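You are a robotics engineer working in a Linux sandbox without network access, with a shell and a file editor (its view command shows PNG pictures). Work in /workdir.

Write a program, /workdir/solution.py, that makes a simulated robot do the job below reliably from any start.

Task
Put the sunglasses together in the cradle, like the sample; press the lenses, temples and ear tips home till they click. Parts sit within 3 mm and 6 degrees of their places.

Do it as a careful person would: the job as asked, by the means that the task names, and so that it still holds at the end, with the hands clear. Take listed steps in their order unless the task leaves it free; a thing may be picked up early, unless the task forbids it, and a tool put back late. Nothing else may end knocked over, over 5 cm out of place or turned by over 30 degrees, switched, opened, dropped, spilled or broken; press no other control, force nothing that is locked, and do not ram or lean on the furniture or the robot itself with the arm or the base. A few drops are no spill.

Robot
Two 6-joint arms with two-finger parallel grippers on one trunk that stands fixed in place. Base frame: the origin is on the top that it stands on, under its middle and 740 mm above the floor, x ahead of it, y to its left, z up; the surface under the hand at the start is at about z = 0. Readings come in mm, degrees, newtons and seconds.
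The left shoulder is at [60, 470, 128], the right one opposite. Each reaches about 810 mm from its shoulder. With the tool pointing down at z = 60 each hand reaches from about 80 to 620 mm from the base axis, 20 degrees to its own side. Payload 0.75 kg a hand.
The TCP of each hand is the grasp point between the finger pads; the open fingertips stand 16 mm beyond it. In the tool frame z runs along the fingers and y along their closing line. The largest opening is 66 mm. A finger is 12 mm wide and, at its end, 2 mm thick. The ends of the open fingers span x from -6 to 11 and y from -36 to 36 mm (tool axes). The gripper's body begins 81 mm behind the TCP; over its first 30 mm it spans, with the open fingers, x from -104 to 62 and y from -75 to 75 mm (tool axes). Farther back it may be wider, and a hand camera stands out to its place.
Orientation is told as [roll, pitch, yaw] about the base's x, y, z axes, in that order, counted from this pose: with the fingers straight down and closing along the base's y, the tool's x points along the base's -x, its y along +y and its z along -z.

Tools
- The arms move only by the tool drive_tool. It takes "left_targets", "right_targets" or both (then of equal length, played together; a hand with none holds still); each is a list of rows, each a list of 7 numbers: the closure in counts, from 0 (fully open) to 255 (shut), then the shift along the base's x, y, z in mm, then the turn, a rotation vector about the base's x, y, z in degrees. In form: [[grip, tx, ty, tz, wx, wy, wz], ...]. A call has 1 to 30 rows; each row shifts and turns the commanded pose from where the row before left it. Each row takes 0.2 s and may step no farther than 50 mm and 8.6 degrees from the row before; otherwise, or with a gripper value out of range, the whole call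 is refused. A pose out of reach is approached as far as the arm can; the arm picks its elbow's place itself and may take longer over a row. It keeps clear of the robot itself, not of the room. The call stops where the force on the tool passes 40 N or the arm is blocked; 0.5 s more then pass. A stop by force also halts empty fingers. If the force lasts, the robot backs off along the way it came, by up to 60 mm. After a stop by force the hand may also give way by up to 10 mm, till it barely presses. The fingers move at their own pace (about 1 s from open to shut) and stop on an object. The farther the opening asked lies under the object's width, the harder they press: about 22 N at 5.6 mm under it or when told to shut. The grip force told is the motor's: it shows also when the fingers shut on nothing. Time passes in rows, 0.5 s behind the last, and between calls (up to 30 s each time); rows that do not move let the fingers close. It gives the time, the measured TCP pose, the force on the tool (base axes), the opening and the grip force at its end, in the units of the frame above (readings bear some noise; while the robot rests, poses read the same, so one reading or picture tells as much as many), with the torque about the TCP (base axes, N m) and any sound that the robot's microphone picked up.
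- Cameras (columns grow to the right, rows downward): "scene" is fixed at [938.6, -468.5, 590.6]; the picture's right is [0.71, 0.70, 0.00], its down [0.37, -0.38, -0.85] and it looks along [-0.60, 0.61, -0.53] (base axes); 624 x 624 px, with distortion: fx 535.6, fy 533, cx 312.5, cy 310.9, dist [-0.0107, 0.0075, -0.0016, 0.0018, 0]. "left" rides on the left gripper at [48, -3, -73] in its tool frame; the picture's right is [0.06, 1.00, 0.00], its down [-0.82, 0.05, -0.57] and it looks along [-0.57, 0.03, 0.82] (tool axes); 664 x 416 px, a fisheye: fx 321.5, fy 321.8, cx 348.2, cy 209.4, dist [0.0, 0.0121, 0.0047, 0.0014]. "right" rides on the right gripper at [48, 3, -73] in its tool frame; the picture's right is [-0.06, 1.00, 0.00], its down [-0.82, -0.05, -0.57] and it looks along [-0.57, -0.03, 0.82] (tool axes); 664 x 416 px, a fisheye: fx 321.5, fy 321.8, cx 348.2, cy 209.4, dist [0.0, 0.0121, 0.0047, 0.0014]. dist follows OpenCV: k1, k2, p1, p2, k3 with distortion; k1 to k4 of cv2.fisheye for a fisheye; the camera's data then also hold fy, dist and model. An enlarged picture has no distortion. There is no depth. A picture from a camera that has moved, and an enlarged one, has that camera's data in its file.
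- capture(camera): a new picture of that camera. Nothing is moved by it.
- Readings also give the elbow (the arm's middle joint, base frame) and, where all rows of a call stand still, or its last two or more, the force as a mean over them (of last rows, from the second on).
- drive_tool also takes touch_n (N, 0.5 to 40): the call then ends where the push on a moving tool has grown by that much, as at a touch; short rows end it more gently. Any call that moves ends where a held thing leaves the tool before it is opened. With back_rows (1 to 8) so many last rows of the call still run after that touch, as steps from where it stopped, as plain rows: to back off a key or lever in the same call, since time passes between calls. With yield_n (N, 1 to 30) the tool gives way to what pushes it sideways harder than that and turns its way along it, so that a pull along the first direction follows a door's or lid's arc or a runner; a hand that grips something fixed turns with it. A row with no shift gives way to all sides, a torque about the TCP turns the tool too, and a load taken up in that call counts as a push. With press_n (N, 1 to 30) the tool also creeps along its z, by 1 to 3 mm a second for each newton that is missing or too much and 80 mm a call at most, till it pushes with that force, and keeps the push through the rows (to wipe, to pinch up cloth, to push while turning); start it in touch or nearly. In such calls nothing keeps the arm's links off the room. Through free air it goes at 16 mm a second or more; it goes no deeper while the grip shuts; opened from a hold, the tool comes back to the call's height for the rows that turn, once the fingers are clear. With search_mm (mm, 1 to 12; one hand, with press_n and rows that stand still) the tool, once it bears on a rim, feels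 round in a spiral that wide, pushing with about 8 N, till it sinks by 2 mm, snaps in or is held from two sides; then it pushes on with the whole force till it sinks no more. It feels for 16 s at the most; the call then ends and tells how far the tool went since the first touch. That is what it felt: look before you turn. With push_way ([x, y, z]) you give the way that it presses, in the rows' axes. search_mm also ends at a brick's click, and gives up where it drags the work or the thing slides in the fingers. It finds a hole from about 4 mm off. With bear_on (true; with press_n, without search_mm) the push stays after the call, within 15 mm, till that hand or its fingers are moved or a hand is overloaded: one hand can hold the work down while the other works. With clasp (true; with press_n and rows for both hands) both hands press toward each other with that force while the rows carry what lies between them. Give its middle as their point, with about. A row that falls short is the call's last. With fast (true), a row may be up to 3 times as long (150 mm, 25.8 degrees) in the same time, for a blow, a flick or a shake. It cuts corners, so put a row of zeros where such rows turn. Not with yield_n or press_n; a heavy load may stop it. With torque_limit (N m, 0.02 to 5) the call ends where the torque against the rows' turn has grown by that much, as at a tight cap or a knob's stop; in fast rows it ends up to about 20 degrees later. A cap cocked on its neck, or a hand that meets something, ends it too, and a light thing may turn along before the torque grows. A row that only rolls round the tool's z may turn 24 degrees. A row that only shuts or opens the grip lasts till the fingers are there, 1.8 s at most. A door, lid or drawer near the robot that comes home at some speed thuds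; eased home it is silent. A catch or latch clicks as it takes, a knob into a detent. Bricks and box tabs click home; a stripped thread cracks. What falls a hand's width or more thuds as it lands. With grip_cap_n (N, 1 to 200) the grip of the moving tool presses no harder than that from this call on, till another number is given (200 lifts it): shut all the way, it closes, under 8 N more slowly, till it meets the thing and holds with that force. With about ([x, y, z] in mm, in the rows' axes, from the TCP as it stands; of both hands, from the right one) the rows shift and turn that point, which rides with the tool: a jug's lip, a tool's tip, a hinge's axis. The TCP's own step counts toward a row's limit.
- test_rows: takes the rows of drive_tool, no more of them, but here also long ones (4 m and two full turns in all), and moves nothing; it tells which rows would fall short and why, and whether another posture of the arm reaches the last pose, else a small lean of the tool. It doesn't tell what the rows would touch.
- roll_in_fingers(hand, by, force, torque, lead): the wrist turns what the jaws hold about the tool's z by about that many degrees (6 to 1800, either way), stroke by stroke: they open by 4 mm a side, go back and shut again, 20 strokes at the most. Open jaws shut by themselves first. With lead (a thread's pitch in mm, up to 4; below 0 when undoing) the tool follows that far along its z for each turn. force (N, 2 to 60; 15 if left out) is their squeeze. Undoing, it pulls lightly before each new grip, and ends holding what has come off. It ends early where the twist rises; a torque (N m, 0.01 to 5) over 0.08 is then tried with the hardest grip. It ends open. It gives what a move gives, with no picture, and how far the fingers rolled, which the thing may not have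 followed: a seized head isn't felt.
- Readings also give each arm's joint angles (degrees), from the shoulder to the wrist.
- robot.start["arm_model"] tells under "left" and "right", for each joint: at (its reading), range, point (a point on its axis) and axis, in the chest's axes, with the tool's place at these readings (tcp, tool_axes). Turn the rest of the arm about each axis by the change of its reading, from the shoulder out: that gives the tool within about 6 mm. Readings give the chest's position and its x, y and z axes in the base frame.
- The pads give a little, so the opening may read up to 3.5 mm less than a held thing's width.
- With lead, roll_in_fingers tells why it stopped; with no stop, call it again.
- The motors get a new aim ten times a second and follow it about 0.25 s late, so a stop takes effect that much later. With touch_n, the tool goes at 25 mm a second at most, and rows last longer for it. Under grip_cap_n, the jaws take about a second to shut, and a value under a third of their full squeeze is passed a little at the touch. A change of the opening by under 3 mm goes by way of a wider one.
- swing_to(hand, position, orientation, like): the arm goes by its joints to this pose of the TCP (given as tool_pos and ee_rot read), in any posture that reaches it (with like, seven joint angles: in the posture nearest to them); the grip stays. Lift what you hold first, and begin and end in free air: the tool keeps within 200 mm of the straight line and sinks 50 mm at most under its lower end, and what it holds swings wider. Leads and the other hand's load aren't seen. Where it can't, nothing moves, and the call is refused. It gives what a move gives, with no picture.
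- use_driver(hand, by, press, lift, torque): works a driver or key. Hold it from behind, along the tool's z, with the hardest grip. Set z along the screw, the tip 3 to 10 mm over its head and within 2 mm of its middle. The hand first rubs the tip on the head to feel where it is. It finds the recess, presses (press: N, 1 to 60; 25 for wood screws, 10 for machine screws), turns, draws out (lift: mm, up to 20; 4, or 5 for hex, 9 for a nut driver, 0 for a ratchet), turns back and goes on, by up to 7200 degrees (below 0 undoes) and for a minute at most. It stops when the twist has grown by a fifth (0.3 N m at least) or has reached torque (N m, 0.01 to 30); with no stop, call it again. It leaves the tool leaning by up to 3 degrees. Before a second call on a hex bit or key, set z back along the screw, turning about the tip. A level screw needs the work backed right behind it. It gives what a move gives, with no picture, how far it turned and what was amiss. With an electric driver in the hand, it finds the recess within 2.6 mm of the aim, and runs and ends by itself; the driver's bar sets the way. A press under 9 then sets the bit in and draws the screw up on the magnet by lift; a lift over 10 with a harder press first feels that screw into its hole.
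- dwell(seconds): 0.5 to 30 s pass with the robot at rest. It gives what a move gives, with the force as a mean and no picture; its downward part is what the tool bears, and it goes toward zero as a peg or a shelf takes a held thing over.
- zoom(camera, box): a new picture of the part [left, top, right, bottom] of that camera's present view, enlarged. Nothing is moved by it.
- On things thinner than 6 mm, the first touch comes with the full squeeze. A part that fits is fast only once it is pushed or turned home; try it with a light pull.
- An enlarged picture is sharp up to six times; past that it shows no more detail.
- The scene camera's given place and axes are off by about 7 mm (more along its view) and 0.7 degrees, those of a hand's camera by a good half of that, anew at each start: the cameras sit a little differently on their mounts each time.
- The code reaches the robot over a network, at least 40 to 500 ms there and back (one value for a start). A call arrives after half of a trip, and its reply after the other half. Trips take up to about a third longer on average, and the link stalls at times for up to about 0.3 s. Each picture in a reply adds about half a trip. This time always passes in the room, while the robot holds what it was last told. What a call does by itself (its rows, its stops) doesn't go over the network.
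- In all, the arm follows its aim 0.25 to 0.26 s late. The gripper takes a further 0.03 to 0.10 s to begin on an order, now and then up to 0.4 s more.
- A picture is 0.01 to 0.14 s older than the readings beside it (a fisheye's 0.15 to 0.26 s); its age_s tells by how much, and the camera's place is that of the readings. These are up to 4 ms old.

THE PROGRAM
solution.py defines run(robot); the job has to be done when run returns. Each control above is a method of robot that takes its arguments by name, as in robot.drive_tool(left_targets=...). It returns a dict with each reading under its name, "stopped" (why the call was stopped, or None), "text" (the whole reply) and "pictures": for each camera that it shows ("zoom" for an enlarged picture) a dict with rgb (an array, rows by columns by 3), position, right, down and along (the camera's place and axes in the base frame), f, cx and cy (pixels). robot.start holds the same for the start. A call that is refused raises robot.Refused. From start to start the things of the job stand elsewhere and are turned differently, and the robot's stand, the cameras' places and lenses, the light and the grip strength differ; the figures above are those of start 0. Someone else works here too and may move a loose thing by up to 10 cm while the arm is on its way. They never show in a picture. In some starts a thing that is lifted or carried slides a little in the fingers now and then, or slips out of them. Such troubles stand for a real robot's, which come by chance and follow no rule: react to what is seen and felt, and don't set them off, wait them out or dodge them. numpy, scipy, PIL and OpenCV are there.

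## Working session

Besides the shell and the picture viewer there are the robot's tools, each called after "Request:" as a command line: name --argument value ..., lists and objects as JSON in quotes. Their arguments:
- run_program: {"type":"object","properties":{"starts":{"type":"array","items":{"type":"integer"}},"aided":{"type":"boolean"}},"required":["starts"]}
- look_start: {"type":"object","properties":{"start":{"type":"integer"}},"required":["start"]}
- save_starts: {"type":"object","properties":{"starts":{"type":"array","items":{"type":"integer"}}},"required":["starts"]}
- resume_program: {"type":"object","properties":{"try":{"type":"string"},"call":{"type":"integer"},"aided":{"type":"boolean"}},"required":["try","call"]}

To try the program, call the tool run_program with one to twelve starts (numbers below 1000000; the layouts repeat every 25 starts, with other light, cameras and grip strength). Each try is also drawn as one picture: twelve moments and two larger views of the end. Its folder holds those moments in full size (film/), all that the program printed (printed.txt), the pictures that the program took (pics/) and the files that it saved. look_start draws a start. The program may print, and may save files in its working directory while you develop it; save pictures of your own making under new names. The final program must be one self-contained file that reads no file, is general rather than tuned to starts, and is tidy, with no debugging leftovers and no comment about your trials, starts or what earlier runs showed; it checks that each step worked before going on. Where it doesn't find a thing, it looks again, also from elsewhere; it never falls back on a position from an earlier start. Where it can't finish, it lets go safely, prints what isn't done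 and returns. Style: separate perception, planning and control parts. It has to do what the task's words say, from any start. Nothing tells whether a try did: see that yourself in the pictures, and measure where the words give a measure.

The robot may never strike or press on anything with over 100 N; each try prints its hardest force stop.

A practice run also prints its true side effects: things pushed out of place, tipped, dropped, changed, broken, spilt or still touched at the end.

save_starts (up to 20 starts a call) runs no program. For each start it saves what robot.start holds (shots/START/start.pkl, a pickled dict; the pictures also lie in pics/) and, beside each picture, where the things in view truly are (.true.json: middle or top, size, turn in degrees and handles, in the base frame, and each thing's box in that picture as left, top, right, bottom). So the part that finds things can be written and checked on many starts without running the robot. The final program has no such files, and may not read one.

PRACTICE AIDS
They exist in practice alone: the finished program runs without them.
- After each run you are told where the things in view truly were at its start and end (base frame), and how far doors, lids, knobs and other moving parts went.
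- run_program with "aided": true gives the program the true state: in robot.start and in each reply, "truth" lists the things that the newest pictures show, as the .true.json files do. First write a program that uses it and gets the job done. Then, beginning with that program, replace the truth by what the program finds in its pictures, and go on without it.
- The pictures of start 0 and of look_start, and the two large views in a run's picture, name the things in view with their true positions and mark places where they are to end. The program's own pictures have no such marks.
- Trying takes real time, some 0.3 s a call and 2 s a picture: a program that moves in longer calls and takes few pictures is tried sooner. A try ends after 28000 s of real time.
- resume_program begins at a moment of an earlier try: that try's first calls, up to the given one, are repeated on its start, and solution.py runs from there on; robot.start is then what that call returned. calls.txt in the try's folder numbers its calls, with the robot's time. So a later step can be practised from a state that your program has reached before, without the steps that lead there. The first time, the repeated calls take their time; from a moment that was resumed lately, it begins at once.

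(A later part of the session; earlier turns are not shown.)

```bash
cd /workdir; cat src/m_job.py
```

```text
# ======================================================================================
# Control: the job.
# ======================================================================================

class Changed(Trouble):
    """Things are no longer as the plan took them to be."""


class GiveUp(Exception):
    """The job cannot be finished."""


class Job:
    """Mounts the parts one by one, and tries again where a step has not worked."""

    TRIES = 45
    KINDS = ["frame", "lens", "temple", "ear tip"]
    SURVEY = [(280, 330), (400, 90), (270, 190), (160, 130), (150, 280), (0, 240)]
    SECOND_SURVEY = [(380, 400), (400, 200), (300, 40), (180, 30), (80, 180), (-40, 330), (-60, 160)]
    FEELING = [(0, 0), (0, 0), (0, 1.3), (0, -1.3), (0.9, 0), (-0.9, 0), (0, 2.6), (0, -2.6)]

    def __init__(self, robot):
        self.world = World(robot.start)
        self.eyes = Eyes(robot, self.world)
        self.arms = {side: Arm(robot, self.world, side) for side in SIDES}
        self.mounted, self.lost, self.failed = [], [], []

    def run(self):
        try:
            self.prepare()
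            for _ in range(self.TRIES):
                with contextlib.suppress(Changed):
                    if len(self.mounted) < len(PARTS):
                        self.step()
        except (Trouble, GiveUp) as trouble:
            print(f"Stopped: {trouble}.")
        for arm in self.arms.values():
            with contextlib.suppress(Trouble):
                self.empty_hand(arm)
                arm.park()
        if len(self.mounted) < len(PARTS):
            print("Not mounted:", ", ".join(name for name in PARTS if name not in self.mounted))
        elif not self.all_clicked():
            print("All parts are in their seats, but one was not heard to click home.")

    def step(self):
        """Make one transfer of the part that comes next."""
        for arm in self.arms.values():
            self.note_slip(arm)
        while self.lost:
            self.find_again(self.lost.pop())
        names = [name for name in PARTS if name not in self.mounted]
        kind = min((PARTS[name].kind for name in names), key=self.KINDS.index)
        held = [name for name in names if self.world.parents[name] in SIDES]
        name = (held or easiest_order(self.world, [name for name in names if PARTS[name].kind == kind]))[0]
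        if not held:
            self.visit(self.nearer_side(name), name)
        planner = Planner(self.world, name, self.failed)
        transfer = planner.next_transfer() if PARTS[name].kind == kind else planner.put_down()
        if held and transfer is None:
            self.let_go(self.arms[self.world.parents[name]])
        elif transfer is None:
            raise GiveUp(f"no arm can take the {name} to its seat")
        elif self.attempt(self.move, transfer) and transfer.goal is PARTS[name].seat:
            self.mounted.append(name)
            for other in 2 * [other for other in self.mounted[::-1] if PARTS[other].kind == kind]:
                if not self.all_clicked() and (again := Planner(self.world, other, self.failed).search([], [PARTS[other].seat])):
                    self.attempt(self.press_again, again)

    def attempt(self, action, transfer):
        """Do something by a transfer and tell whether it has worked. If it has not, get the hand clear."""
        print('TRANSFER', transfer.name, transfer.side, round(transfer.grip.width, 1), round(np.arcsin(-transfer.grip.tool[2, 0]) / DEG), round(transfer.cost, 2), transfer.goal.parent, action.__name__)  # DEV
        try:
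            action(self.use(transfer.side), transfer)
            return True
        except Trouble as trouble:
            print(f"{transfer.name}: {trouble}")
            if not isinstance(trouble, Changed):
                place = self.world.locate(transfer.goal) if self.world.load(transfer.side) else self.world.pose(transfer.name)
                self.failed.append(place @ transfer.grip.tool)
            self.draw_back(self.arms[transfer.side], transfer)
            return False

    def all_clicked(self, *more):
        """Whether the mounted parts, and some more, have been heard to click. The frame has no click."""
        return self.world.clicks - self.world.pops >= len({*self.mounted, *more} - {"frame"})

    def use(self, side):
        """An arm, with the other one out of its way."""
        self.arms[OTHER_SIDE[side]].park()
        return self.arms[side]

    def nearer_side(self, name):
        return SIDES[int(self.world.pose(name)[1, 3] < 0)]

    # Finding things.

    def prepare(self):
        """Find the things, and learn by them how the arms' readings err."""
        self.eyes.search("scene", ["sample"], 0.6)
        for arm in self.arms.values():
            arm.aim[1] -= 4 * DEG
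            arm.anchor()
        for arm in self.arms.values():
            arm.park()
            for opening in (20, 50):
                arm.open_to(opening)
                self.eyes.look_at_fingers(arm.side)
            arm.open_to(FULL_OPENING)
        missing = [name for name in ("sample", "frame", "lens tray", "temple tray", "cradle") if name not in self.world.parents]
        missing = self.survey(missing, self.SURVEY, 0.7)
        if set(missing) - {"sample"}:
            missing = self.survey(missing, self.SECOND_SURVEY + self.SURVEY, 0.5)
        if set(missing) - {"sample"}:
            raise GiveUp("not found: " + ", ".join(missing))
        for side in SIDES:
            with contextlib.suppress(Changed):
                self.visit(side, "cradle")
            if not missing and side == self.nearer_side("sample") and self.face(side, self.world.pose("sample")[:2, 3], 340):
                self.eyes.search(side, ["sample"], 0.6)

    def face(self, side, target, height):
        """Take a hand's camera over a point of the table. Tells whether it got there."""
        q = viewpoint(self.world, side, target, height)
        if q is not None:
            with contextlib.suppress(Trouble):
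                self.use(side).travel(q)
                if not self.world.load(side):
                    self.arms[side].open_to(FULL_OPENING)
                return True
        return False

    def survey(self, names, targets, least_score):
        """Look over each arm's half of the table. Tells which things are still missing."""
        for (side, way), (x, y) in itertools.product(zip(SIDES, (1, -1)), targets):
            if names and self.face(side, (x, y * way), 340):
                found = self.eyes.search(side, names, least_score)
                names = [name for name in names if name not in found]
        return names

    def seek(self, name, everywhere=False):
        """Look for a thing near its last place, and then everywhere if so told. Tells whether it was found."""
        last, side = self.world.pose(name)[:2, 3], self.nearer_side(name)
        sides = sorted((side, OTHER_SIDE[side]), key=lambda side: bool(self.world.load(side)))
        views = [(side, target) for side in sides for target in (last, *disc(*last, 90, 4))
                 if norm(target - self.world.linkages[side].shoulder[:2]) < 750]
        far = [np.array((x, y * way)) for x, y in self.SURVEY + self.SECOND_SURVEY for way in (1, -1) if everywhere]
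        views += [(SIDES[int(target[1] < 0)], target) for target in sorted(far, key=lambda target: norm(target - last))]
        return any(self.face(side, target, 280) and self.eyes.search(side, [name], 0.55) for side, target in views)

    def find_again(self, name):
        """Look for a thing at its place, then for what it was on, and then for the thing by itself."""
        root = self.world.root(name)

        def in_place():
            side = self.nearer_side(name)
            return self.face(side, self.world.pose(name)[:2, 3], 230) and self.eyes.track(side, name)

        if name == root or not (in_place() or self.seek(root) and in_place()):
            self.mounted = [other for other in self.mounted if other != name]
            if not self.seek(name, everywhere=True):
                raise GiveUp(f"the {name} is not found")

    def visit(self, side, name):
        """Look at a thing from above if this arm does not know its place well."""
        if self.eyes.unsureness(side, name) > 4 and self.face(side, self.world.pose(name)[:2, 3], 230):
            self.see(side, name)

    def see(self, side, name, points=None, margin=10.0):
        if not self.eyes.track(side, name, points, margin):
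            self.lost.append(name)
            raise Changed(f"the {name} is not seen where it was")

    # Handling parts.

    def move(self, arm, transfer):
        """Take a part to a transfer's goal, and press it home if that is its seat."""
        world, name, seat = self.world, transfer.name, PARTS[transfer.name].seat
        if not world.load(arm.side):
            self.approach(arm, transfer)
            self.lift(arm, transfer)
        if not any(self.lower(arm, transfer, offset) for offset in self.FEELING):
            raise Trouble("it does not go into its place")
        if transfer.goal is not seat:
            self.release(arm, transfer, spread(1.5, 3))
        elif PARTS[name].kind in ("frame", "lens"):
            self.release(arm, transfer, spread((1.2, 1.2, 0.3), (0.5, 0.5, 2)))
        if transfer.goal is seat and name != "frame":
            self.press_home(arm, transfer)
            return
        arm.glide(backed(arm.tool, transfer.grip.retreat))
        self.see(arm.side, name)
        if transfer.goal is seat and norm(difference(world.belief.poses[name], seat.pose) / spread((3, 3, 1.5), (2, 1.2, 5))) > 1:
            raise Trouble("it does not lie flat between the pegs")

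    def press_again(self, arm, transfer):
        self.approach(arm, transfer)
        self.press_home(arm, transfer)

    def draw_back(self, arm, transfer):
        """Get a hand clear after a trouble, with the part if it still holds it."""
        world, grip = self.world, transfer.grip
        near = norm(difference(arm.tool, world.pose(transfer.name) @ grip.tool)[:3])
        with contextlib.suppress(Trouble):
            arm.relax()
        self.note_slip(arm)
        with contextlib.suppress(Trouble):
            if not world.load(arm.side):
                arm.open_to(max(world.openings[arm.side], grip.width + 10))
                arm.glide(backed(arm.tool, max(grip.retreat - near, 5)))
        with contextlib.suppress(Trouble):
            arm.glide(shifted(arm.tool, Z * 30), 5)

    def note_slip(self, arm):
        if self.world.load(arm.side) and self.world.openings[arm.side] < 2:
            self.lose(self.world.load(arm.side))

    def lose(self, name):
        """A part that has left the fingers is taken to be in the place below them, or else on the table."""
        world, spot = self.world, self.world.pose(name)[:3, 3]
        world.lay(name, shifted(resting_poses(name)[0], spot * (1, 1, 0)))
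        for place in (PARTS[name].seat, PARTS[name].store):
            if place and norm((spot - world.locate(place)[:3, 3]) / (8, 8, 70)) < 1:
                world.put(name, place.parent, place.pose, spread((1, 1, 3), 2))
        self.lost.append(name)

    def empty_hand(self, arm):
        world = self.world
        for _ in range(3):
            if transfer := world.load(arm.side) and Planner(world, world.load(arm.side), self.failed).put_down():
                self.attempt(self.move, transfer)
        if world.load(arm.side):
            self.let_go(arm)

    def let_go(self, arm):
        """Open a hand just above a free place of the table, for a part that cannot be set down in any planned way."""
        world, name = self.world, self.world.load(arm.side)
        places = itertools.islice(Planner(world, name).table_places(), 30)
        targets = sorted((place.pose[:2, 3] for place in places), key=lambda target: norm(target - arm.linkage.shoulder[:2]))
        if not any(self.face(arm.side, target, 200) for target in targets):
            arm.park()
        for _ in range(5):
            arm.glide(shifted(arm.tool, -Z * max(Room(world, arm.side).gap(arm.joints) - 4, 0)))
        arm.open_to(FULL_OPENING)
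        self.lose(name)
        arm.glide(shifted(arm.tool, Z * 60))

    def widest(self, arm, transfer, q):
        """How far there is room to open round a part."""
        room = Room(self.world, arm.side, transfer.name, other_arm=False)
        gaps = {opening: min(room.gaps(q, opening)[0], 3) for opening in transfer.grip.width + np.array([17, 13, 9, 6])}
        return next(opening for opening, gap in gaps.items() if gap > max(gaps.values()) - 0.7)

    def approach(self, arm, transfer):
        """Bring the open fingers round a part."""
        name, side, grip = transfer.name, arm.side, transfer.grip

        def grasp():
            return self.world.pose(name) @ grip.tool

        self.visit(side, name)
        arm.open_to(self.widest(arm, transfer, arm.posture(grasp())))
        arm.travel(arm.posture(backed(grasp(), grip.retreat)))
        self.see(side, name, margin=20)
        arm.glide(backed(grasp(), grip.retreat - 12))
        arm.glide(backed(grasp(), 14))
        self.see(side, name)
        arm.settle(carry(backed(grasp(), 5), FINGERTIP), FINGERTIP, (1.5, 1.5, 2.5))
        arm.settle(carry(grasp(), FINGERTIP), FINGERTIP, (1.8, 1.8, 0.9))

    def lift(self, arm, transfer):
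        world, name, side = self.world, transfer.name, arm.side
        arm.open_to(0)
        print('   width', world.openings[side])  # DEV
        if not -4 < world.openings[side] - transfer.grip.width < 2.5:
            raise Trouble("the fingers missed it")
        world.attach(name, side)
        give = spread((0.3, 1, 0.2), (2, 0.7, 2)) if PARTS[name].kind == "temple" else spread((0.7, 1.5, 0.4), (2, 2, 4))
        world.belief.loosen(name, give, transfer.grip.tool @ pose(None, FINGERTIP))
        arm.glide(shifted(arm.tool, Z * (transfer.origin.depth + 25)), 5)
        before = world.snapshot()
        if self.eyes.look(side, name).support < 0.68:
            world.restore(before)
            self.see_load(arm, transfer)

    def above(self, transfer, height):
        """The tool's pose with its load at a height over the goal."""
        return shifted(self.world.locate(transfer.goal), Z * height) @ inverse(self.world.belief.poses[transfer.name])

    def see_load(self, arm, transfer):
        if self.world.openings[arm.side] < 2:
            raise Changed("it has slipped out of the fingers")
        if not self.eyes.look_at_load(arm.side):
            arm.glide(shifted(arm.tool, Z * 40))
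            if not self.eyes.look_at_load(arm.side):
                self.let_go(arm)
                raise Changed("it is not seen how it lies in the fingers")
        if norm(difference(inverse(self.world.belief.poses[transfer.name]), transfer.grip.tool) / spread(5, 7)) > 1:
            raise Changed("it has slid in the fingers")

    def see_goal(self, arm, transfer):
        if transfer.goal.parent == "cradle":
            self.see(arm.side, "cradle", margin=5)
        elif transfer.goal.parent in PARTS:
            self.see(arm.side, transfer.goal.parent, self.world.locate(transfer.goal)[None, :3, 3], 45)
        elif transfer.goal.parent == "temple tray":
            self.eyes.look(arm.side, "temple tray")

    def lower(self, arm, transfer, offset):
        """Bring a held part over its place and lower it into it. Where it lands on the rim, lift it again."""
        world, goal = self.world, transfer.goal
        arm.travel(arm.posture(self.above(transfer, goal.depth + 35)))
        self.see_load(arm, transfer)
        self.see_goal(arm, transfer)
        arm.glide(self.above(transfer, goal.depth + 9))
        self.see_goal(arm, transfer)
        engaged, play = max(goal.depth - 3, 2.5), 1.1 if 0 < goal.depth < 4 else 4.0
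        nose, spot = world.belief.poses[transfer.name][:3, 3], carry(world.locate(goal), (*offset, 0))
        for _ in range(3):
            arm.settle(spot + Z * (goal.depth + 2.5), nose, (0.6, 0.6, 1.6))
            for deeper in (0, 1.5, 3, 5):
                arm.nudge(spot + Z * (min(engaged, goal.depth - 1) - 1.5 - deeper) - carry(arm.tool, nose), nose, may_touch=True)
                miss = carry(arm.tool, nose) - spot
                print('   lower', offset, miss.round(2))  # DEV
                strayed = norm(miss[:2]) > 1 and deeper == 0 and miss[2] > goal.depth - 2
                if miss[2] < engaged or strayed:
                    break
            if miss[2] < engaged and norm(miss[:2]) < play:
                return True
            for rise in (3, 4, 6):
                if carry(arm.tool, nose)[2] < spot[2] + goal.depth + 1:
                    arm.nudge(Z * (spot[2] + goal.depth + rise - carry(arm.tool, nose)[2]), nose, may_touch=True)
            if not strayed:
                break
        self.unsettle()
        arm.glide(self.above(transfer, goal.depth + 35))
        return False

    def unsettle(self):
        """The cradle and the frame in it may have been pushed a little."""
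        self.world.belief.loosen("cradle", spread((0.3, 0.3, 0), (0, 0, 0.15)))
        if self.world.parents["frame"] == "cradle":
            self.world.belief.loosen("frame", spread((0.6, 0.6, 0.05), (0.1, 0.05, 0.5)))

    def release(self, arm, transfer, doubt):
        arm.open_to(self.widest(arm, transfer, arm.joints), relaxing=True)
        self.world.put(transfer.name, transfer.goal.parent, transfer.goal.pose, doubt)
        self.unsettle()

    # Pressing parts home.

    def press_home(self, arm, transfer):
        lens = PARTS[transfer.name].kind == "lens"
        (self.press_lens if lens else self.press_gripped)(arm, transfer)
        with contextlib.suppress(Trouble):
            arm.glide(backed(arm.tool, transfer.grip.retreat))
            self.see(arm.side, "frame" if lens else transfer.name)

    def press(self, arm, name, spot, point):
        """Push harder and harder till all has clicked. Tells whether anything has."""
        clicks = self.world.clicks
        for force in (2, 4, 7, 10, 14):
            arm.push(spot, point, force)
            miss = carry(arm.tool, point) - spot
            print('   press', force, miss.round(2))  # DEV
            astray = miss[2] < -2.5 or norm(miss[:2]) > 5
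            if astray and self.world.clicks == clicks:
                raise Trouble("the push misses its seat")
            if astray or self.all_clicked(name) and miss[2] < 1.3:
                break
        return self.world.clicks > clicks

    def press_gripped(self, arm, transfer):
        """Press a part in the fingers and let go while pressing. If it pops out then, grip and press it anew."""
        world, name, spot = self.world, transfer.name, self.world.locate(transfer.goal)[:3, 3]
        for _ in range(3):
            nose = carry(inverse(arm.tool), world.pose(name)[:3, 3])
            arm.open_to(0)
            # An ear tip that has not clicked stays on its pin: lifting it could draw the temple out.
            if not self.press(arm, name, spot, nose) and PARTS[name].kind == "temple" and world.load(arm.side):
                raise Trouble("it does not click")
            pops = world.pops
            self.release(arm, transfer, spread(0.3 if self.all_clicked(name) else (0.3, 0.3, 3), 0.7))
            if world.pops == pops:
                return
            with contextlib.suppress(Trouble):
                arm.settle(spot, nose, (0.8, 0.8, 3))

    def press_lens(self, arm, transfer):
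        """Press a lens that lies in its rim with the tips of the shut fingers."""
        spot = carry(self.world.pose(transfer.name), Z * LENS_THICKNESS)
        corner = FINGERTIP - X * FINGERTIP_HALF_WIDTH * np.tanh(20 * arm.tool[2, 0])
        arm.glide(shifted(arm.tool, Z * 16))
        arm.open_to(0)
        arm.settle(spot + Z * 5, corner, (2, 2, 2))
        clicked = self.press(arm, transfer.name, spot, corner)
        arm.relax()
        arm.glide(shifted(arm.tool, Z * 12))
        arm.open_to(FULL_OPENING - 10)
        if not clicked:
            raise Trouble("it does not click")


def run(robot):
    Job(robot).run()
```

```bash
cd /workdir; cat src/a_geometry.py src/a_shape.py src/b_robot.py src/c_things.py
```

```text
import contextlib
import functools
import itertools
import re
from dataclasses import dataclass, replace

import cv2
import numpy as np
from scipy.spatial import ConvexHull
from scipy.spatial.transform import Rotation

# ======================================================================================
# Geometry. Lengths are in mm, angles in radians, poses are 4 x 4 matrices.
# ======================================================================================

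DEG = np.pi / 180
X, Y, Z = np.eye(3)


def turn(vector):
    """Rotation matrix of a rotation vector."""
    return cv2.Rodrigues(np.asarray(vector, float))[0]


def turn_vector(matrix):
    """Rotation vector of a rotation matrix."""
    skew = np.array([matrix[2, 1] - matrix[1, 2], matrix[0, 2] - matrix[2, 0], matrix[1, 0] - matrix[0, 1]]) / 2
    sine, cosine = norm(skew), (matrix[0, 0] + matrix[1, 1] + matrix[2, 2] - 1) / 2
    if cosine < -0.9:
        return Rotation.from_matrix(matrix[:3, :3]).as_rotvec()
    return skew if sine < 1e-9 else skew * np.arctan2(sine, cosine) / sine


def pose(rotation=None, position=None):
    result = np.eye(4)
    if rotation is not None:
        result[:3, :3] = rotation
    if position is not None:
        result[:3, 3] = position
    return result


def flat_pose(x, y, z, yaw):
    return pose(turn(Z * yaw), (x, y, z))


def inverse(frame):
    return pose(frame[:3, :3].T, -frame[:3, :3].T @ frame[:3, 3])


def carry(frame, points):
    """Points given in a frame, in that frame's parent."""
    return np.asarray(points, float) @ frame[:3, :3].T + frame[:3, 3]


def shifted(frame, shift):
    return pose(frame[:3, :3], frame[:3, 3] + shift)


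def backed(frame, distance):
    """The frame drawn back along its own z."""
    return shifted(frame, -distance * frame[:3, 2])


def nudged(frame, twist):
    """The frame shifted and turned along its own axes."""
    return frame @ pose(turn(twist[3:]), twist[:3])


def difference(goal, frame):
    """Shift and turn, in the parent's axes, that take a frame to a goal."""
    return np.r_[goal[:3, 3] - frame[:3, 3], turn_vector(goal[:3, :3] @ frame[:3, :3].T)]


def adjoint(frame):
    """Takes a small shift and turn along a frame's own axes to its parent's."""
    result = np.zeros((6, 6))
    result[:3, :3] = result[3:, 3:] = frame[:3, :3]
    x, y, z = frame[:3, 3]
    result[:3, 3:] = np.array([[0, -z, y], [z, 0, -x], [-y, x, 0]]) @ frame[:3, :3]
    return result


def spread(shift, degrees):
    """Standard deviations of a pose."""
    return np.r_[np.broadcast_to(shift, 3), np.broadcast_to(degrees, 3) * DEG]


def norm(vector):
    return float(np.sqrt(np.dot(vector, vector)))


def unit(vectors):
    return vectors / np.maximum(np.linalg.norm(vectors, axis=-1, keepdims=True), 1e-12)


def facing(direction):
    """Some axes whose z runs along a direction."""
    along = unit(direction)
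    across = unit(np.cross(along, np.eye(3)[np.abs(along).argmin()]))
    return np.c_[across, np.cross(along, across), along]


def wrapped(angle):
    return (angle + np.pi) % (2 * np.pi) - np.pi


def yaw_of(frame):
    return np.arctan2(frame[1, 0], frame[0, 0])


def tilt_of(frame):
    return np.arccos(np.clip(frame[2, 2], -1, 1))


PLAIN, RED, GREEN, GOLD, BLACK, STEEL, STROKE, HOLLOW = range(8)


class Shape:
    """A body made of convex solids, each given as its corners and its colour."""

    def __init__(self, solids):
        self.solids = list(solids)
        self.points = np.vstack([corners for corners, _ in solids])
        self.colours = np.array([colour for _, colour in solids])
        self.centres = np.array([(corners.min(0) + corners.max(0)) / 2 for corners, _ in solids])
        self.radii = np.array([norm(np.ptp(corners, axis=0)) / 2 for corners, _ in solids])
        planes, ends, sides, areas, owners, first = [], [], [], [], [], 0
        for number, (corners, _) in enumerate(solids):
            hull = ConvexHull(corners)
            faces = np.c_[np.repeat(np.arange(hull.nsimplex), 3), hull.neighbors.ravel()]
            normals = hull.equations[faces, :3]
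            sharp = (faces[:, 0] < faces[:, 1]) & (normals.prod(1).sum(1) < 0.99999)
            ends.append(first + hull.simplices[:, [1, 2, 2, 0, 0, 1]].reshape(-1, 2)[sharp])
            sides.append(normals[sharp])
            areas.append(np.linalg.norm(np.cross(*np.diff(corners[hull.simplices.T], axis=0)), axis=1)[faces[sharp]])
            owners += [number] * sharp.sum()
            planes.append(np.unique(hull.equations.round(5), axis=0))
            first += len(corners)
        self.planes = np.array([np.resize(rows, (max(map(len, planes)), 4)) for rows in planes], np.float32)
        self.edge_ends, self.edge_sides, self.edge_owners = np.vstack(ends), np.vstack(sides), np.array(owners)
        self.side_areas = np.vstack(areas)

    def coloured(self):
        """The corners of those solids that pictures are searched for."""
        return np.vstack([corners for corners, colour in self.solids if colour != PLAIN])

    def cloud(self):
        """Points along the edges, some 3 mm apart."""
        ends = self.points[self.edge_ends]
        points = np.vstack([np.linspace(first, last, int(norm(last - first) / 3) + 2) for first, last in ends])
        points = points[np.argsort(-points[:, 2])]
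        return points[np.unique(np.round(points / 2.5), axis=0, return_index=True)[1]]

    def distances(self, points):
        """How far at least each point is from the body."""
        return (self.planes[..., :3] @ points.T.astype(np.float32) + self.planes[..., 3:]).max(1).min(0)

    def hits(self, eye, rays):
        """The rays that meet a solid, that solid, and how far from the eye."""
        offsets = self.centres - eye
        ray, solid = np.nonzero((offsets ** 2).sum(1) - (rays @ offsets.T) ** 2 < self.radii ** 2)
        closing = 1e-9 - (self.planes[solid, :, :3] @ rays[ray, :, None].astype(np.float32))[..., 0]
        crossing = (self.planes @ np.r_[eye, 1].astype(np.float32))[solid] / closing
        enter = np.where(closing > 0, crossing, 0).max(1)
        hit = enter < np.where(closing < 0, crossing, np.inf).min(1)
        return ray[hit], solid[hit], enter[hit]


def box(x, y, z):
    return np.array([(a, b, c) for a in x for b in y for c in z], float)


def stack(*layers):
    """Corners of the solid through flat outlines, each given with its height."""
    return np.vstack([np.c_[outline, np.full(len(outline), height)] for outline, height in layers])


def disc(x, y, radius, corners=16):
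    angles = np.arange(corners) * 2 * np.pi / corners
    return np.c_[x + radius * np.cos(angles), y + radius * np.sin(angles)]


def rounded(centres, radius, corners=7):
    """Outline at a distance round a convex polygon."""
    sides = np.roll(centres, -1, 0) - centres
    last = np.arctan2(-sides[:, 0], sides[:, 1])
    first = np.roll(last, 1)
    angles = first[:, None] + ((last - first) % (2 * np.pi))[:, None] * np.linspace(0, 1, corners)
    return (np.array(centres)[:, None] + radius * np.stack([np.cos(angles), np.sin(angles)], -1)).reshape(-1, 2)


def oblong(x, y, half_x, half_y, radius=0.0):
    corners = np.array([(1, 1), (-1, 1), (-1, -1), (1, -1)]) * (half_x - radius, half_y - radius) + (x, y)
    return rounded(corners, radius, 4) if radius else corners


def ring(inner, outer, bottom, top, colour):
    pieces = [np.vstack([inner[[i - 1, i]], outer[[i - 1, i]]]) for i in range(len(inner))]
    return [(stack((piece, bottom), (piece, top)), colour) for piece in pieces]


def mirrored(solids):
    return [(corners * (-1, 1, 1), colour) for corners, colour in solids]


def paired(solids):
    return solids + mirrored(solids)


def moved(frame, solids):
    return [(carry(frame, corners), colour) for corners, colour in solids]


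# ======================================================================================
# Models: the robot.
# ======================================================================================

SIDES = ("left", "right")
OTHER_SIDE = {"left": "right", "right": "left"}
UPPER_ARM = np.array([59.55, 0.0, 300.0])
FOREARM, HAND_LENGTH = 300.0, 199.7
TOOL_DOWN = np.diag([-1.0, 1.0, -1.0])
FULL_OPENING = 66.0
CAMERA_SLANT = 26.0  # degrees between the fingers and the camera's line of sight to their tips
FINGERTIP, FINGERTIP_HALF_WIDTH = np.array([3.5, 0.0, 16.15]), 5.0
HAND_BODY = Shape([(corners, PLAIN) for corners in (
    box((-26, 26), (-75, 75), (-112, -81)), box((-32, 32), (-38, 38), (-215, -112)),
    box((-104, -26), (-26, 26), (-138, -81)), box((26, 64), (-15, 15), (-100, -66)))])
FOREARM_BODY = Shape([(box((-FOREARM, 20), (-35, 35), (-25, 25)), PLAIN)])
MAST_BALLS = np.array([(-0.3 * max(z - 70, 0), 0, z, np.interp(z, (55, 110), (55, 26))) for z in range(15, 640, 20)])


@functools.cache
def fingers(opening):
    tip = [(-1.5, -0.13, 16.0), (8.4, -0.02, 16.37), (-1.5, 1.7, 15.8), (8.4, 1.7, 16.17)]
    root = [(-21.8, 5.6, -40), (22, 5.6, -40), (-12, 28.9, -40), (18.56, 28.9, -40)]
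    wedge, foot = np.array(tip + root), np.vstack([root, box((-26, 26), (5, 33), (-50, -81))])
    return Shape([((corners + Y * opening / 2) * (1, way, 1), colour)
                  for corners, colour in ((wedge, BLACK), (foot, PLAIN)) for way in (1, -1)])


JAWS = Shape([(fingers(FULL_OPENING).points[:16], PLAIN)])


class Linkage:
    """Kinematics of one arm as its readings tell them. Its six joints turn about z, y, y, x, y and x."""

    AXES = np.array([Z, Y, Y, X, Y, X])
    STRAIGHT_AHEAD = np.array([0, 0, np.pi / 2, 0, 0, 0])
    LINKS = [pose(), pose(None, UPPER_ARM), pose(None, X * FOREARM), pose(), pose(),
             pose(turn(Y * np.pi / 2), X * HAND_LENGTH)]

    def __init__(self, start, side):
        model, used = start["arm_model"][side], [0, 1, 3, 4, 5, 6]
        self.side = side
        self.shoulder = np.array(model["point"][1]) + Z * round(start["chest position"][2])
        self.signs = np.where(self.AXES[:, 1] == 1, 1, np.sign(model["axis"][0][2]))
        self.limits = np.sort(np.array(model["range"])[used] * self.signs[:, None], 1) * DEG

    def steps(self, q):
        """From each joint to the next, and from the last to the tool."""
        return [pose(turn(axis * angle)) @ link for axis, angle, link in zip(self.AXES, q - self.STRAIGHT_AHEAD, self.LINKS)]

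    def frames(self, q):
        """The poses of the six joints and of the tool."""
        return np.array(list(itertools.accumulate(self.steps(q), np.matmul, initial=pose(None, self.shoulder))))

    def tool(self, q):
        return self.frames(q)[6]

    def jacobian(self, q, point=(0, 0, 0)):
        """Shift of a point given in the tool's frame, and the tool's turn, for each joint's radian."""
        frames = self.frames(q)
        spin = np.einsum("jab,jb->ja", frames[:6, :3, :3], self.AXES)
        return np.vstack([np.cross(spin, carry(frames[6], point) - frames[:6, :3, 3]).T, spin.T])

    def solve(self, tool, near=None):
        """Joint angles for a tool pose, elbow up; None if it is too far."""
        reach = tool[:3, 3] - tool[:3, 2] * HAND_LENGTH - self.shoulder
        span, upper = norm(reach), norm(UPPER_ARM)
        if not 50 < span < upper + FOREARM:
            return None
        lean = np.arctan2(np.hypot(reach[0], reach[1]), reach[2])
        waist = np.arctan2(reach[1], reach[0])
        lift = lean - np.arccos((span ** 2 + upper ** 2 - FOREARM ** 2) / (2 * span * upper))
        lift -= np.arctan2(UPPER_ARM[0], UPPER_ARM[2])
        slope = lean + np.arccos((span ** 2 + FOREARM ** 2 - upper ** 2) / (2 * span * FOREARM))
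        wrist = (turn(Z * waist) @ turn(Y * (slope - np.pi / 2))).T @ tool[:3, :3] @ self.LINKS[5][:3, :3].T
        q = np.array([waist, lift, slope - lift, np.arctan2(wrist[1, 0], -wrist[2, 0]),
                      np.arccos(np.clip(wrist[0, 0], -1, 1)), np.arctan2(wrist[0, 1], wrist[0, 2])])
        return q if near is None else near + wrapped(q - near)

    def read(self, reply):
        """Joint angles of a reply; the tool's pose gives them more finely than their own readings."""
        rotation = Rotation.from_euler("xyz", reply[self.side + "_ee_rot"], degrees=True).as_matrix()
        tool = pose(rotation @ TOOL_DOWN, reply[self.side + "_tool_pos"])
        q = np.delete(reply[self.side + "_joint angles"], 2) * DEG * self.signs
        weights = np.r_[np.full(3, 1 / 0.06), np.full(9, 1 / (0.04 * DEG))]
        system = np.vstack([self.jacobian(q), np.eye(6)]) * weights[:, None]
        return q + np.linalg.lstsq(system, np.r_[difference(tool, self.tool(q)), np.zeros(6)] * weights)[0]


# ======================================================================================
# Models: the things of the job. In each, x runs to the glasses' right, y to the brow and z up.
# ======================================================================================

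RIM_CORNERS = np.array([(49.67, 10.41), (19.74, 9.42), (28.93, -8.40), (45.10, -6.85)])
LENS_MIDDLE, LENS_THICKNESS = np.array([35.0, 1.0, 2.1]), 4.8
SOCKET, SOCKET_DEPTH = np.array([68.43, 11.26, 12.9]), 7.3
PIN_FOOT, PIN_LENGTH = np.array([-3.0, 0.0, 84.95]), 17.2
CRADLE_HEIGHT, SAMPLE_HEIGHT = 14.0, 30.0


def patch(outline, height, colour):
    return stack((outline, height - 0.02), (outline, height)), colour


def cradle_solids():
    def peg(x, y):
        return stack((disc(x, y, 2.95), 0), (disc(x, y, 2.95), 3.9), (disc(x, y, 1.23), 6.9)), BLACK

    printed = rounded(np.array([(49.7, 10.56), (19.73, 9.58), (28.96, -8.5), (45.13, -6.97)]), 11.73)
    halves = paired([peg(33.99, 27.69), peg(36.99, -25.39), peg(78.77, 11.3), patch(printed, 0.3, STROKE)])
    return halves + [peg(0, -7.19), (box((-95, 95), (-42, 42), (-CRADLE_HEIGHT, -0.3)), PLAIN)]


def frame_solids():
    outer, wall, ledge = (rounded(RIM_CORNERS, radius) for radius in (13.76, 10.7, 8.16))
    block = oblong(*SOCKET[:2], 6.38, 8.36, 1.8)
    nose_pad = carry(flat_pose(9.8, 0.74, 0, 0.47), box((-0.8, 0.8), (-5, 5), (4, 10.3)))
    half = ring(wall, outer, 0.2, 5, RED) + ring(ledge, wall, 0.2, LENS_MIDDLE[2], RED)
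    half += [(stack((block, 0.2), (block, SOCKET[2] - 0.02)), RED), (nose_pad, RED),
             patch(oblong(*SOCKET[:2], 2.46, 4.48), SOCKET[2], HOLLOW)]
    return paired(half) + [(box((-7.5, 7.5), (7, 13.5), (0.5, 5)), RED)]


def lens_solids():
    edge = rounded(RIM_CORNERS - LENS_MIDDLE[:2], 9.85)
    return [patch(edge, LENS_THICKNESS, GREEN), (stack((edge, 0), (edge, LENS_THICKNESS - 0.02)), PLAIN)]


def temple_solids():
    knee, x = (oblong(0, 0, 2.49, 5.77), 41.4), PIN_FOOT[0]
    return [(stack((oblong(0, 0, 1, 3), 0.3), (oblong(0, 0, 2, 4), 1.6), (oblong(0, 0, 2, 4), SOCKET_DEPTH)), PLAIN),
            (stack((oblong(0, 0, 2.87, 6.8), SOCKET_DEPTH), knee), RED),
            (stack(knee, (oblong(x, 0, 2.36, 3.2), PIN_FOOT[2])), RED),
            (box((3.56, 3.58), (-4.06, 4.06), (11.16, 31.15)), GOLD),
            (stack((disc(0, 0, 1.85), 0), (disc(0, 0, 1.85), 15.1), (disc(0, 0, 0.92), PIN_LENGTH)) + PIN_FOOT, STEEL)]


def ear_tip_solids():
    path = np.array([(0, 0), (0, 26.8), (-0.32, 33.7), (-7.05, 46.2), (-17.03, 55.25)])
    runs = unit(np.diff(path, axis=0))
    headings = np.arctan2(*(np.vstack([runs[0], runs]) + np.vstack([runs, runs[-1]])).T)
    rings = [carry(pose(turn(-X * heading), (0, *spot)), stack((disc(0, 0, radius), 0)))
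             for spot, heading, radius in zip(path, headings, (5.01, 5.01, 4.81, 4.46, 4.01))]
    return [(np.vstack(pair), BLACK) for pair in zip(rings, rings[1:])]


def tray_solids():
    return ring(oblong(0, 0, 96, 101), oblong(0, 0, 100, 105), 0, 13, PLAIN) + [(box((-96, 96), (-101, 101), (0, 3.5)), PLAIN)]


@dataclass
class Grip:
    """A way to hold a shape: the tool's pose in it, its width there, and how much that way is disliked."""
    shape: Shape
    tool: np.ndarray
    width: float
    cost: float = 0.0

    def retreat(self):
        """How far back along the fingers the hand is clear of the part."""
        points = carry(inverse(self.tool), self.shape.cloud)
        return next(way for way in range(45, 300, 5) if JAWS.distances(points + Z * way).min() > 22)

    def clean(self):
        """Whether the hand meets the part at the fingertips alone."""
        points, width = carry(inverse(self.tool), self.shape.cloud), round(self.width)
        passing = np.vstack([points + Z * way for way in range(15, self.retreat, 10)])
        return (HAND_BODY.distances(points).min() > 8 and fingers(width + 2).distances(points).min() > -0.3
                and fingers(min(width + 15, 66)).distances(passing).min() > 3.5)


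def pinches(shape, spot, headings, leans, width, cost=0.0, short=0.0):
    """Grips with the fingertips' lowest corner at a spot, or short of it. The tool leans about its closing line;
    leans gives the step, the most that is still easy, and the most at all, in degrees."""
    grips, (step, easy, most), tall = [], leans, shape.points[:, 2].max() > 30
    for heading, flip, lean in itertools.product(headings, (0, 180), np.arange(-most, most + 1, step)):
        rotation = turn(Z * (heading + flip) * DEG) @ turn(Y * lean * DEG) @ TOOL_DOWN
        position = spot + Z * FINGERTIP_HALF_WIDTH * abs(rotation[2, 0]) - rotation @ (FINGERTIP + Z * short)
        # Seen end on, a tall part shows little of itself and hides its seat.
        end_on = tall * max(1 - abs(lean - CAMERA_SLANT) / 21, 0)
        grips.append(Grip(shape, pose(rotation, position), width, cost + (lean / easy) ** 2 + max(lean, 0) / 100 + 4 * end_on))
    return grips


@dataclass
class Place:
    """A pose in a parent. A part goes down into it and first meets it depth above."""
    parent: str | None
    pose: np.ndarray
    depth: float


@dataclass
class Part:
    """A part goes from its store, a place in a tray, to its seat."""
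    kind: str
    shape: Shape
    grips: list
    seat: Place
    store: Place | None = None


def frame_part():
    shape, grips = Shape(frame_solids()), []
    for way in (-1, 1):
        grips += pinches(shape, (69.5 * way, SOCKET[1], 4), [0], (7.5, 45, 45), 16.7)
        grips += pinches(shape, (SOCKET[0] * way, SOCKET[1], 8), [90], (6, 36, 36), 12.8, 1.2)
    return Part("frame", shape, grips, Place("cradle", pose(), 6.9))


def sided_parts(side, way):
    lens, temple, tip = (Shape(solids if way > 0 else mirrored(solids))
                         for solids in (lens_solids(), temple_solids(), ear_tip_solids()))

    def place(parent, spot, depth):
        return Place(parent, pose(None, np.multiply(spot, (way, 1, 1))), depth)

    grips = pinches(lens, (1.0 * way, 0.1, 2.0), [3.6 * way], (4, 24, 24), 37.2)
    for first, last in (RIM_CORNERS[[(0, 2), (1, 3)], :] - LENS_MIDDLE[:2]) * (way, 1):
        heading = np.arctan2(first[0] - last[0], last[1] - first[1]) / DEG
        grips += pinches(lens, np.r_[(first + last) / 2, 2.0], [heading], (4, 24, 24), norm(last - first) + 19.7, 1.2)
    yield Part("lens", lens, grips, place("frame", LENS_MIDDLE, 2.9), place("lens tray", (-44, -44.3, 16), 0))

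    grips = []
    for height, cost in ((18, 0), (32, 0.5), (48, 1.2)):
        grips += pinches(temple, Z * height, [90], (5, 60, 60), 5.5, cost)
        grips += pinches(temple, Z * height, [0], (5, 60, 90), 14 - height / 15, cost + 0.5, short=1.0)
    yield Part("temple", temple, grips, place("frame", SOCKET - Z * SOCKET_DEPTH, SOCKET_DEPTH),
               place("temple tray", (40, 44.6, 11), 7))

    grips = []
    for height, cost in ((10, 0), (21, 0.7)):
        grips += pinches(tip, Z * height, range(15, 180, 15), (9, 65, 54), 10, cost)
        grips += pinches(tip, Z * height, [0], (5, 65, 90), 10, cost, short=-2.0)
    yield Part("ear tip", tip, grips, place(side + " temple", PIN_FOOT, PIN_LENGTH), place("temple tray", (40, -40.6, 12), 16))


def assembled(name):
    """A part's pose in the finished glasses."""
    return assembled(PARTS[name].seat.parent) @ PARTS[name].seat.pose if name in PARTS else pose()


def sample_solids():
    solids = [solid for name, part in PARTS.items() for solid in moved(assembled(name), part.shape.solids)]
    stand = box((-90, 90), (-45, 45), (-SAMPLE_HEIGHT, -0.3))
    return [(corners, PLAIN if colour == GREEN else colour) for corners, colour in solids] + [(stand, PLAIN)]


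PARTS = {"frame": frame_part()} | {f"{side} {part.kind}": part for side, way in zip(SIDES, (-1, 1))
                                   for part in sided_parts(side, way)}
SHAPES = {name: part.shape for name, part in PARTS.items()} | {
    "cradle": Shape(cradle_solids()),
    "sample": Shape(sample_solids()),
    "lens tray": Shape(tray_solids() + paired([(box((30, 38), (13, 73), (3.5, 16)), PLAIN),
                                               (stack((disc(44, -44, 12), 3.5), (disc(44, -44, 12), 15.5)), PLAIN)])),
    "temple tray": Shape(tray_solids() + [(box((-70, 70), (30, 60), (3.5, 18)), PLAIN)]
                         + paired([(stack((disc(40, -40.6, 8), 3.5), (disc(40, -40.6, 8), 11.7)), PLAIN),
                                   (stack((disc(40, -40.6, 1.8), 11.7), (disc(40, -40.6, 1.8), 28)), PLAIN),
                                   patch(oblong(40, 44.6, 2.46, 4.48), 18.3, HOLLOW)]))}
REDDISH, DARK, CLEAR = range(3)


def list_marks():
    """For each thing, groups of points that look reddish, dark or clear from afar."""
    def rims(radius):
        points = stack((rounded(RIM_CORNERS, radius, 2), 5))
        return np.vstack([points, points * (-1, 1, 1)])

    def around(points, radius):
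        return (points[:, None] + stack((disc(0, 0, radius, 4), 0))).reshape(-1, 3)

    pegs = SHAPES["cradle"].centres[SHAPES["cradle"].colours == BLACK]
    stem, hook = np.outer(np.linspace(12, 80, 5), Z), np.vstack([5 * Z, SHAPES["left ear tip"].centres])
    stems, hooks = (np.vstack([carry(assembled(f"{side} {kind}"), points) for side in SIDES])
                    for kind, points in (("temple", stem[1:]), ("ear tip", hook)))
    marks = {"cradle": [(DARK, pegs), (CLEAR, around(pegs, 8))], "frame": [(REDDISH, rims(11)), (CLEAR, rims(0))],
             "sample": [(REDDISH, rims(12)), (DARK, rims(2)), (REDDISH, stems), (DARK, hooks)]}
    for side, way in zip(SIDES, (-1, 1)):
        inner, outer = ((rims(radius)[:8] - LENS_MIDDLE * (1, 1, 0)) * (way, 1, 1) for radius in (7, 15))
        marks[side + " lens"] = [(DARK, np.vstack([inner, inner * (0.3, 0.3, 1)])), (CLEAR, outer)]
        marks[side + " temple"] = [(REDDISH, stem), (CLEAR, around(stem[::2], 14))]
        marks[side + " ear tip"] = [(DARK, hook), (CLEAR, around(hook[::2], 12))]
    return marks


def resting_poses(name):
    """The ways in which a thing may lie by itself at the origin."""
    if name in PARTS and PARTS[name].kind in ("temple", "ear tip"):
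        height = SHAPES[name].points[:, 0].max() if PARTS[name].kind == "ear tip" else 3.8
        return [pose(turn(Y * way * np.pi / 2), (-35 * way, 0, height)) for way in (1, -1)]
    return [pose(None, Z * {"cradle": CRADLE_HEIGHT, "sample": SAMPLE_HEIGHT}.get(name, 0))]


MARKS = list_marks()
```

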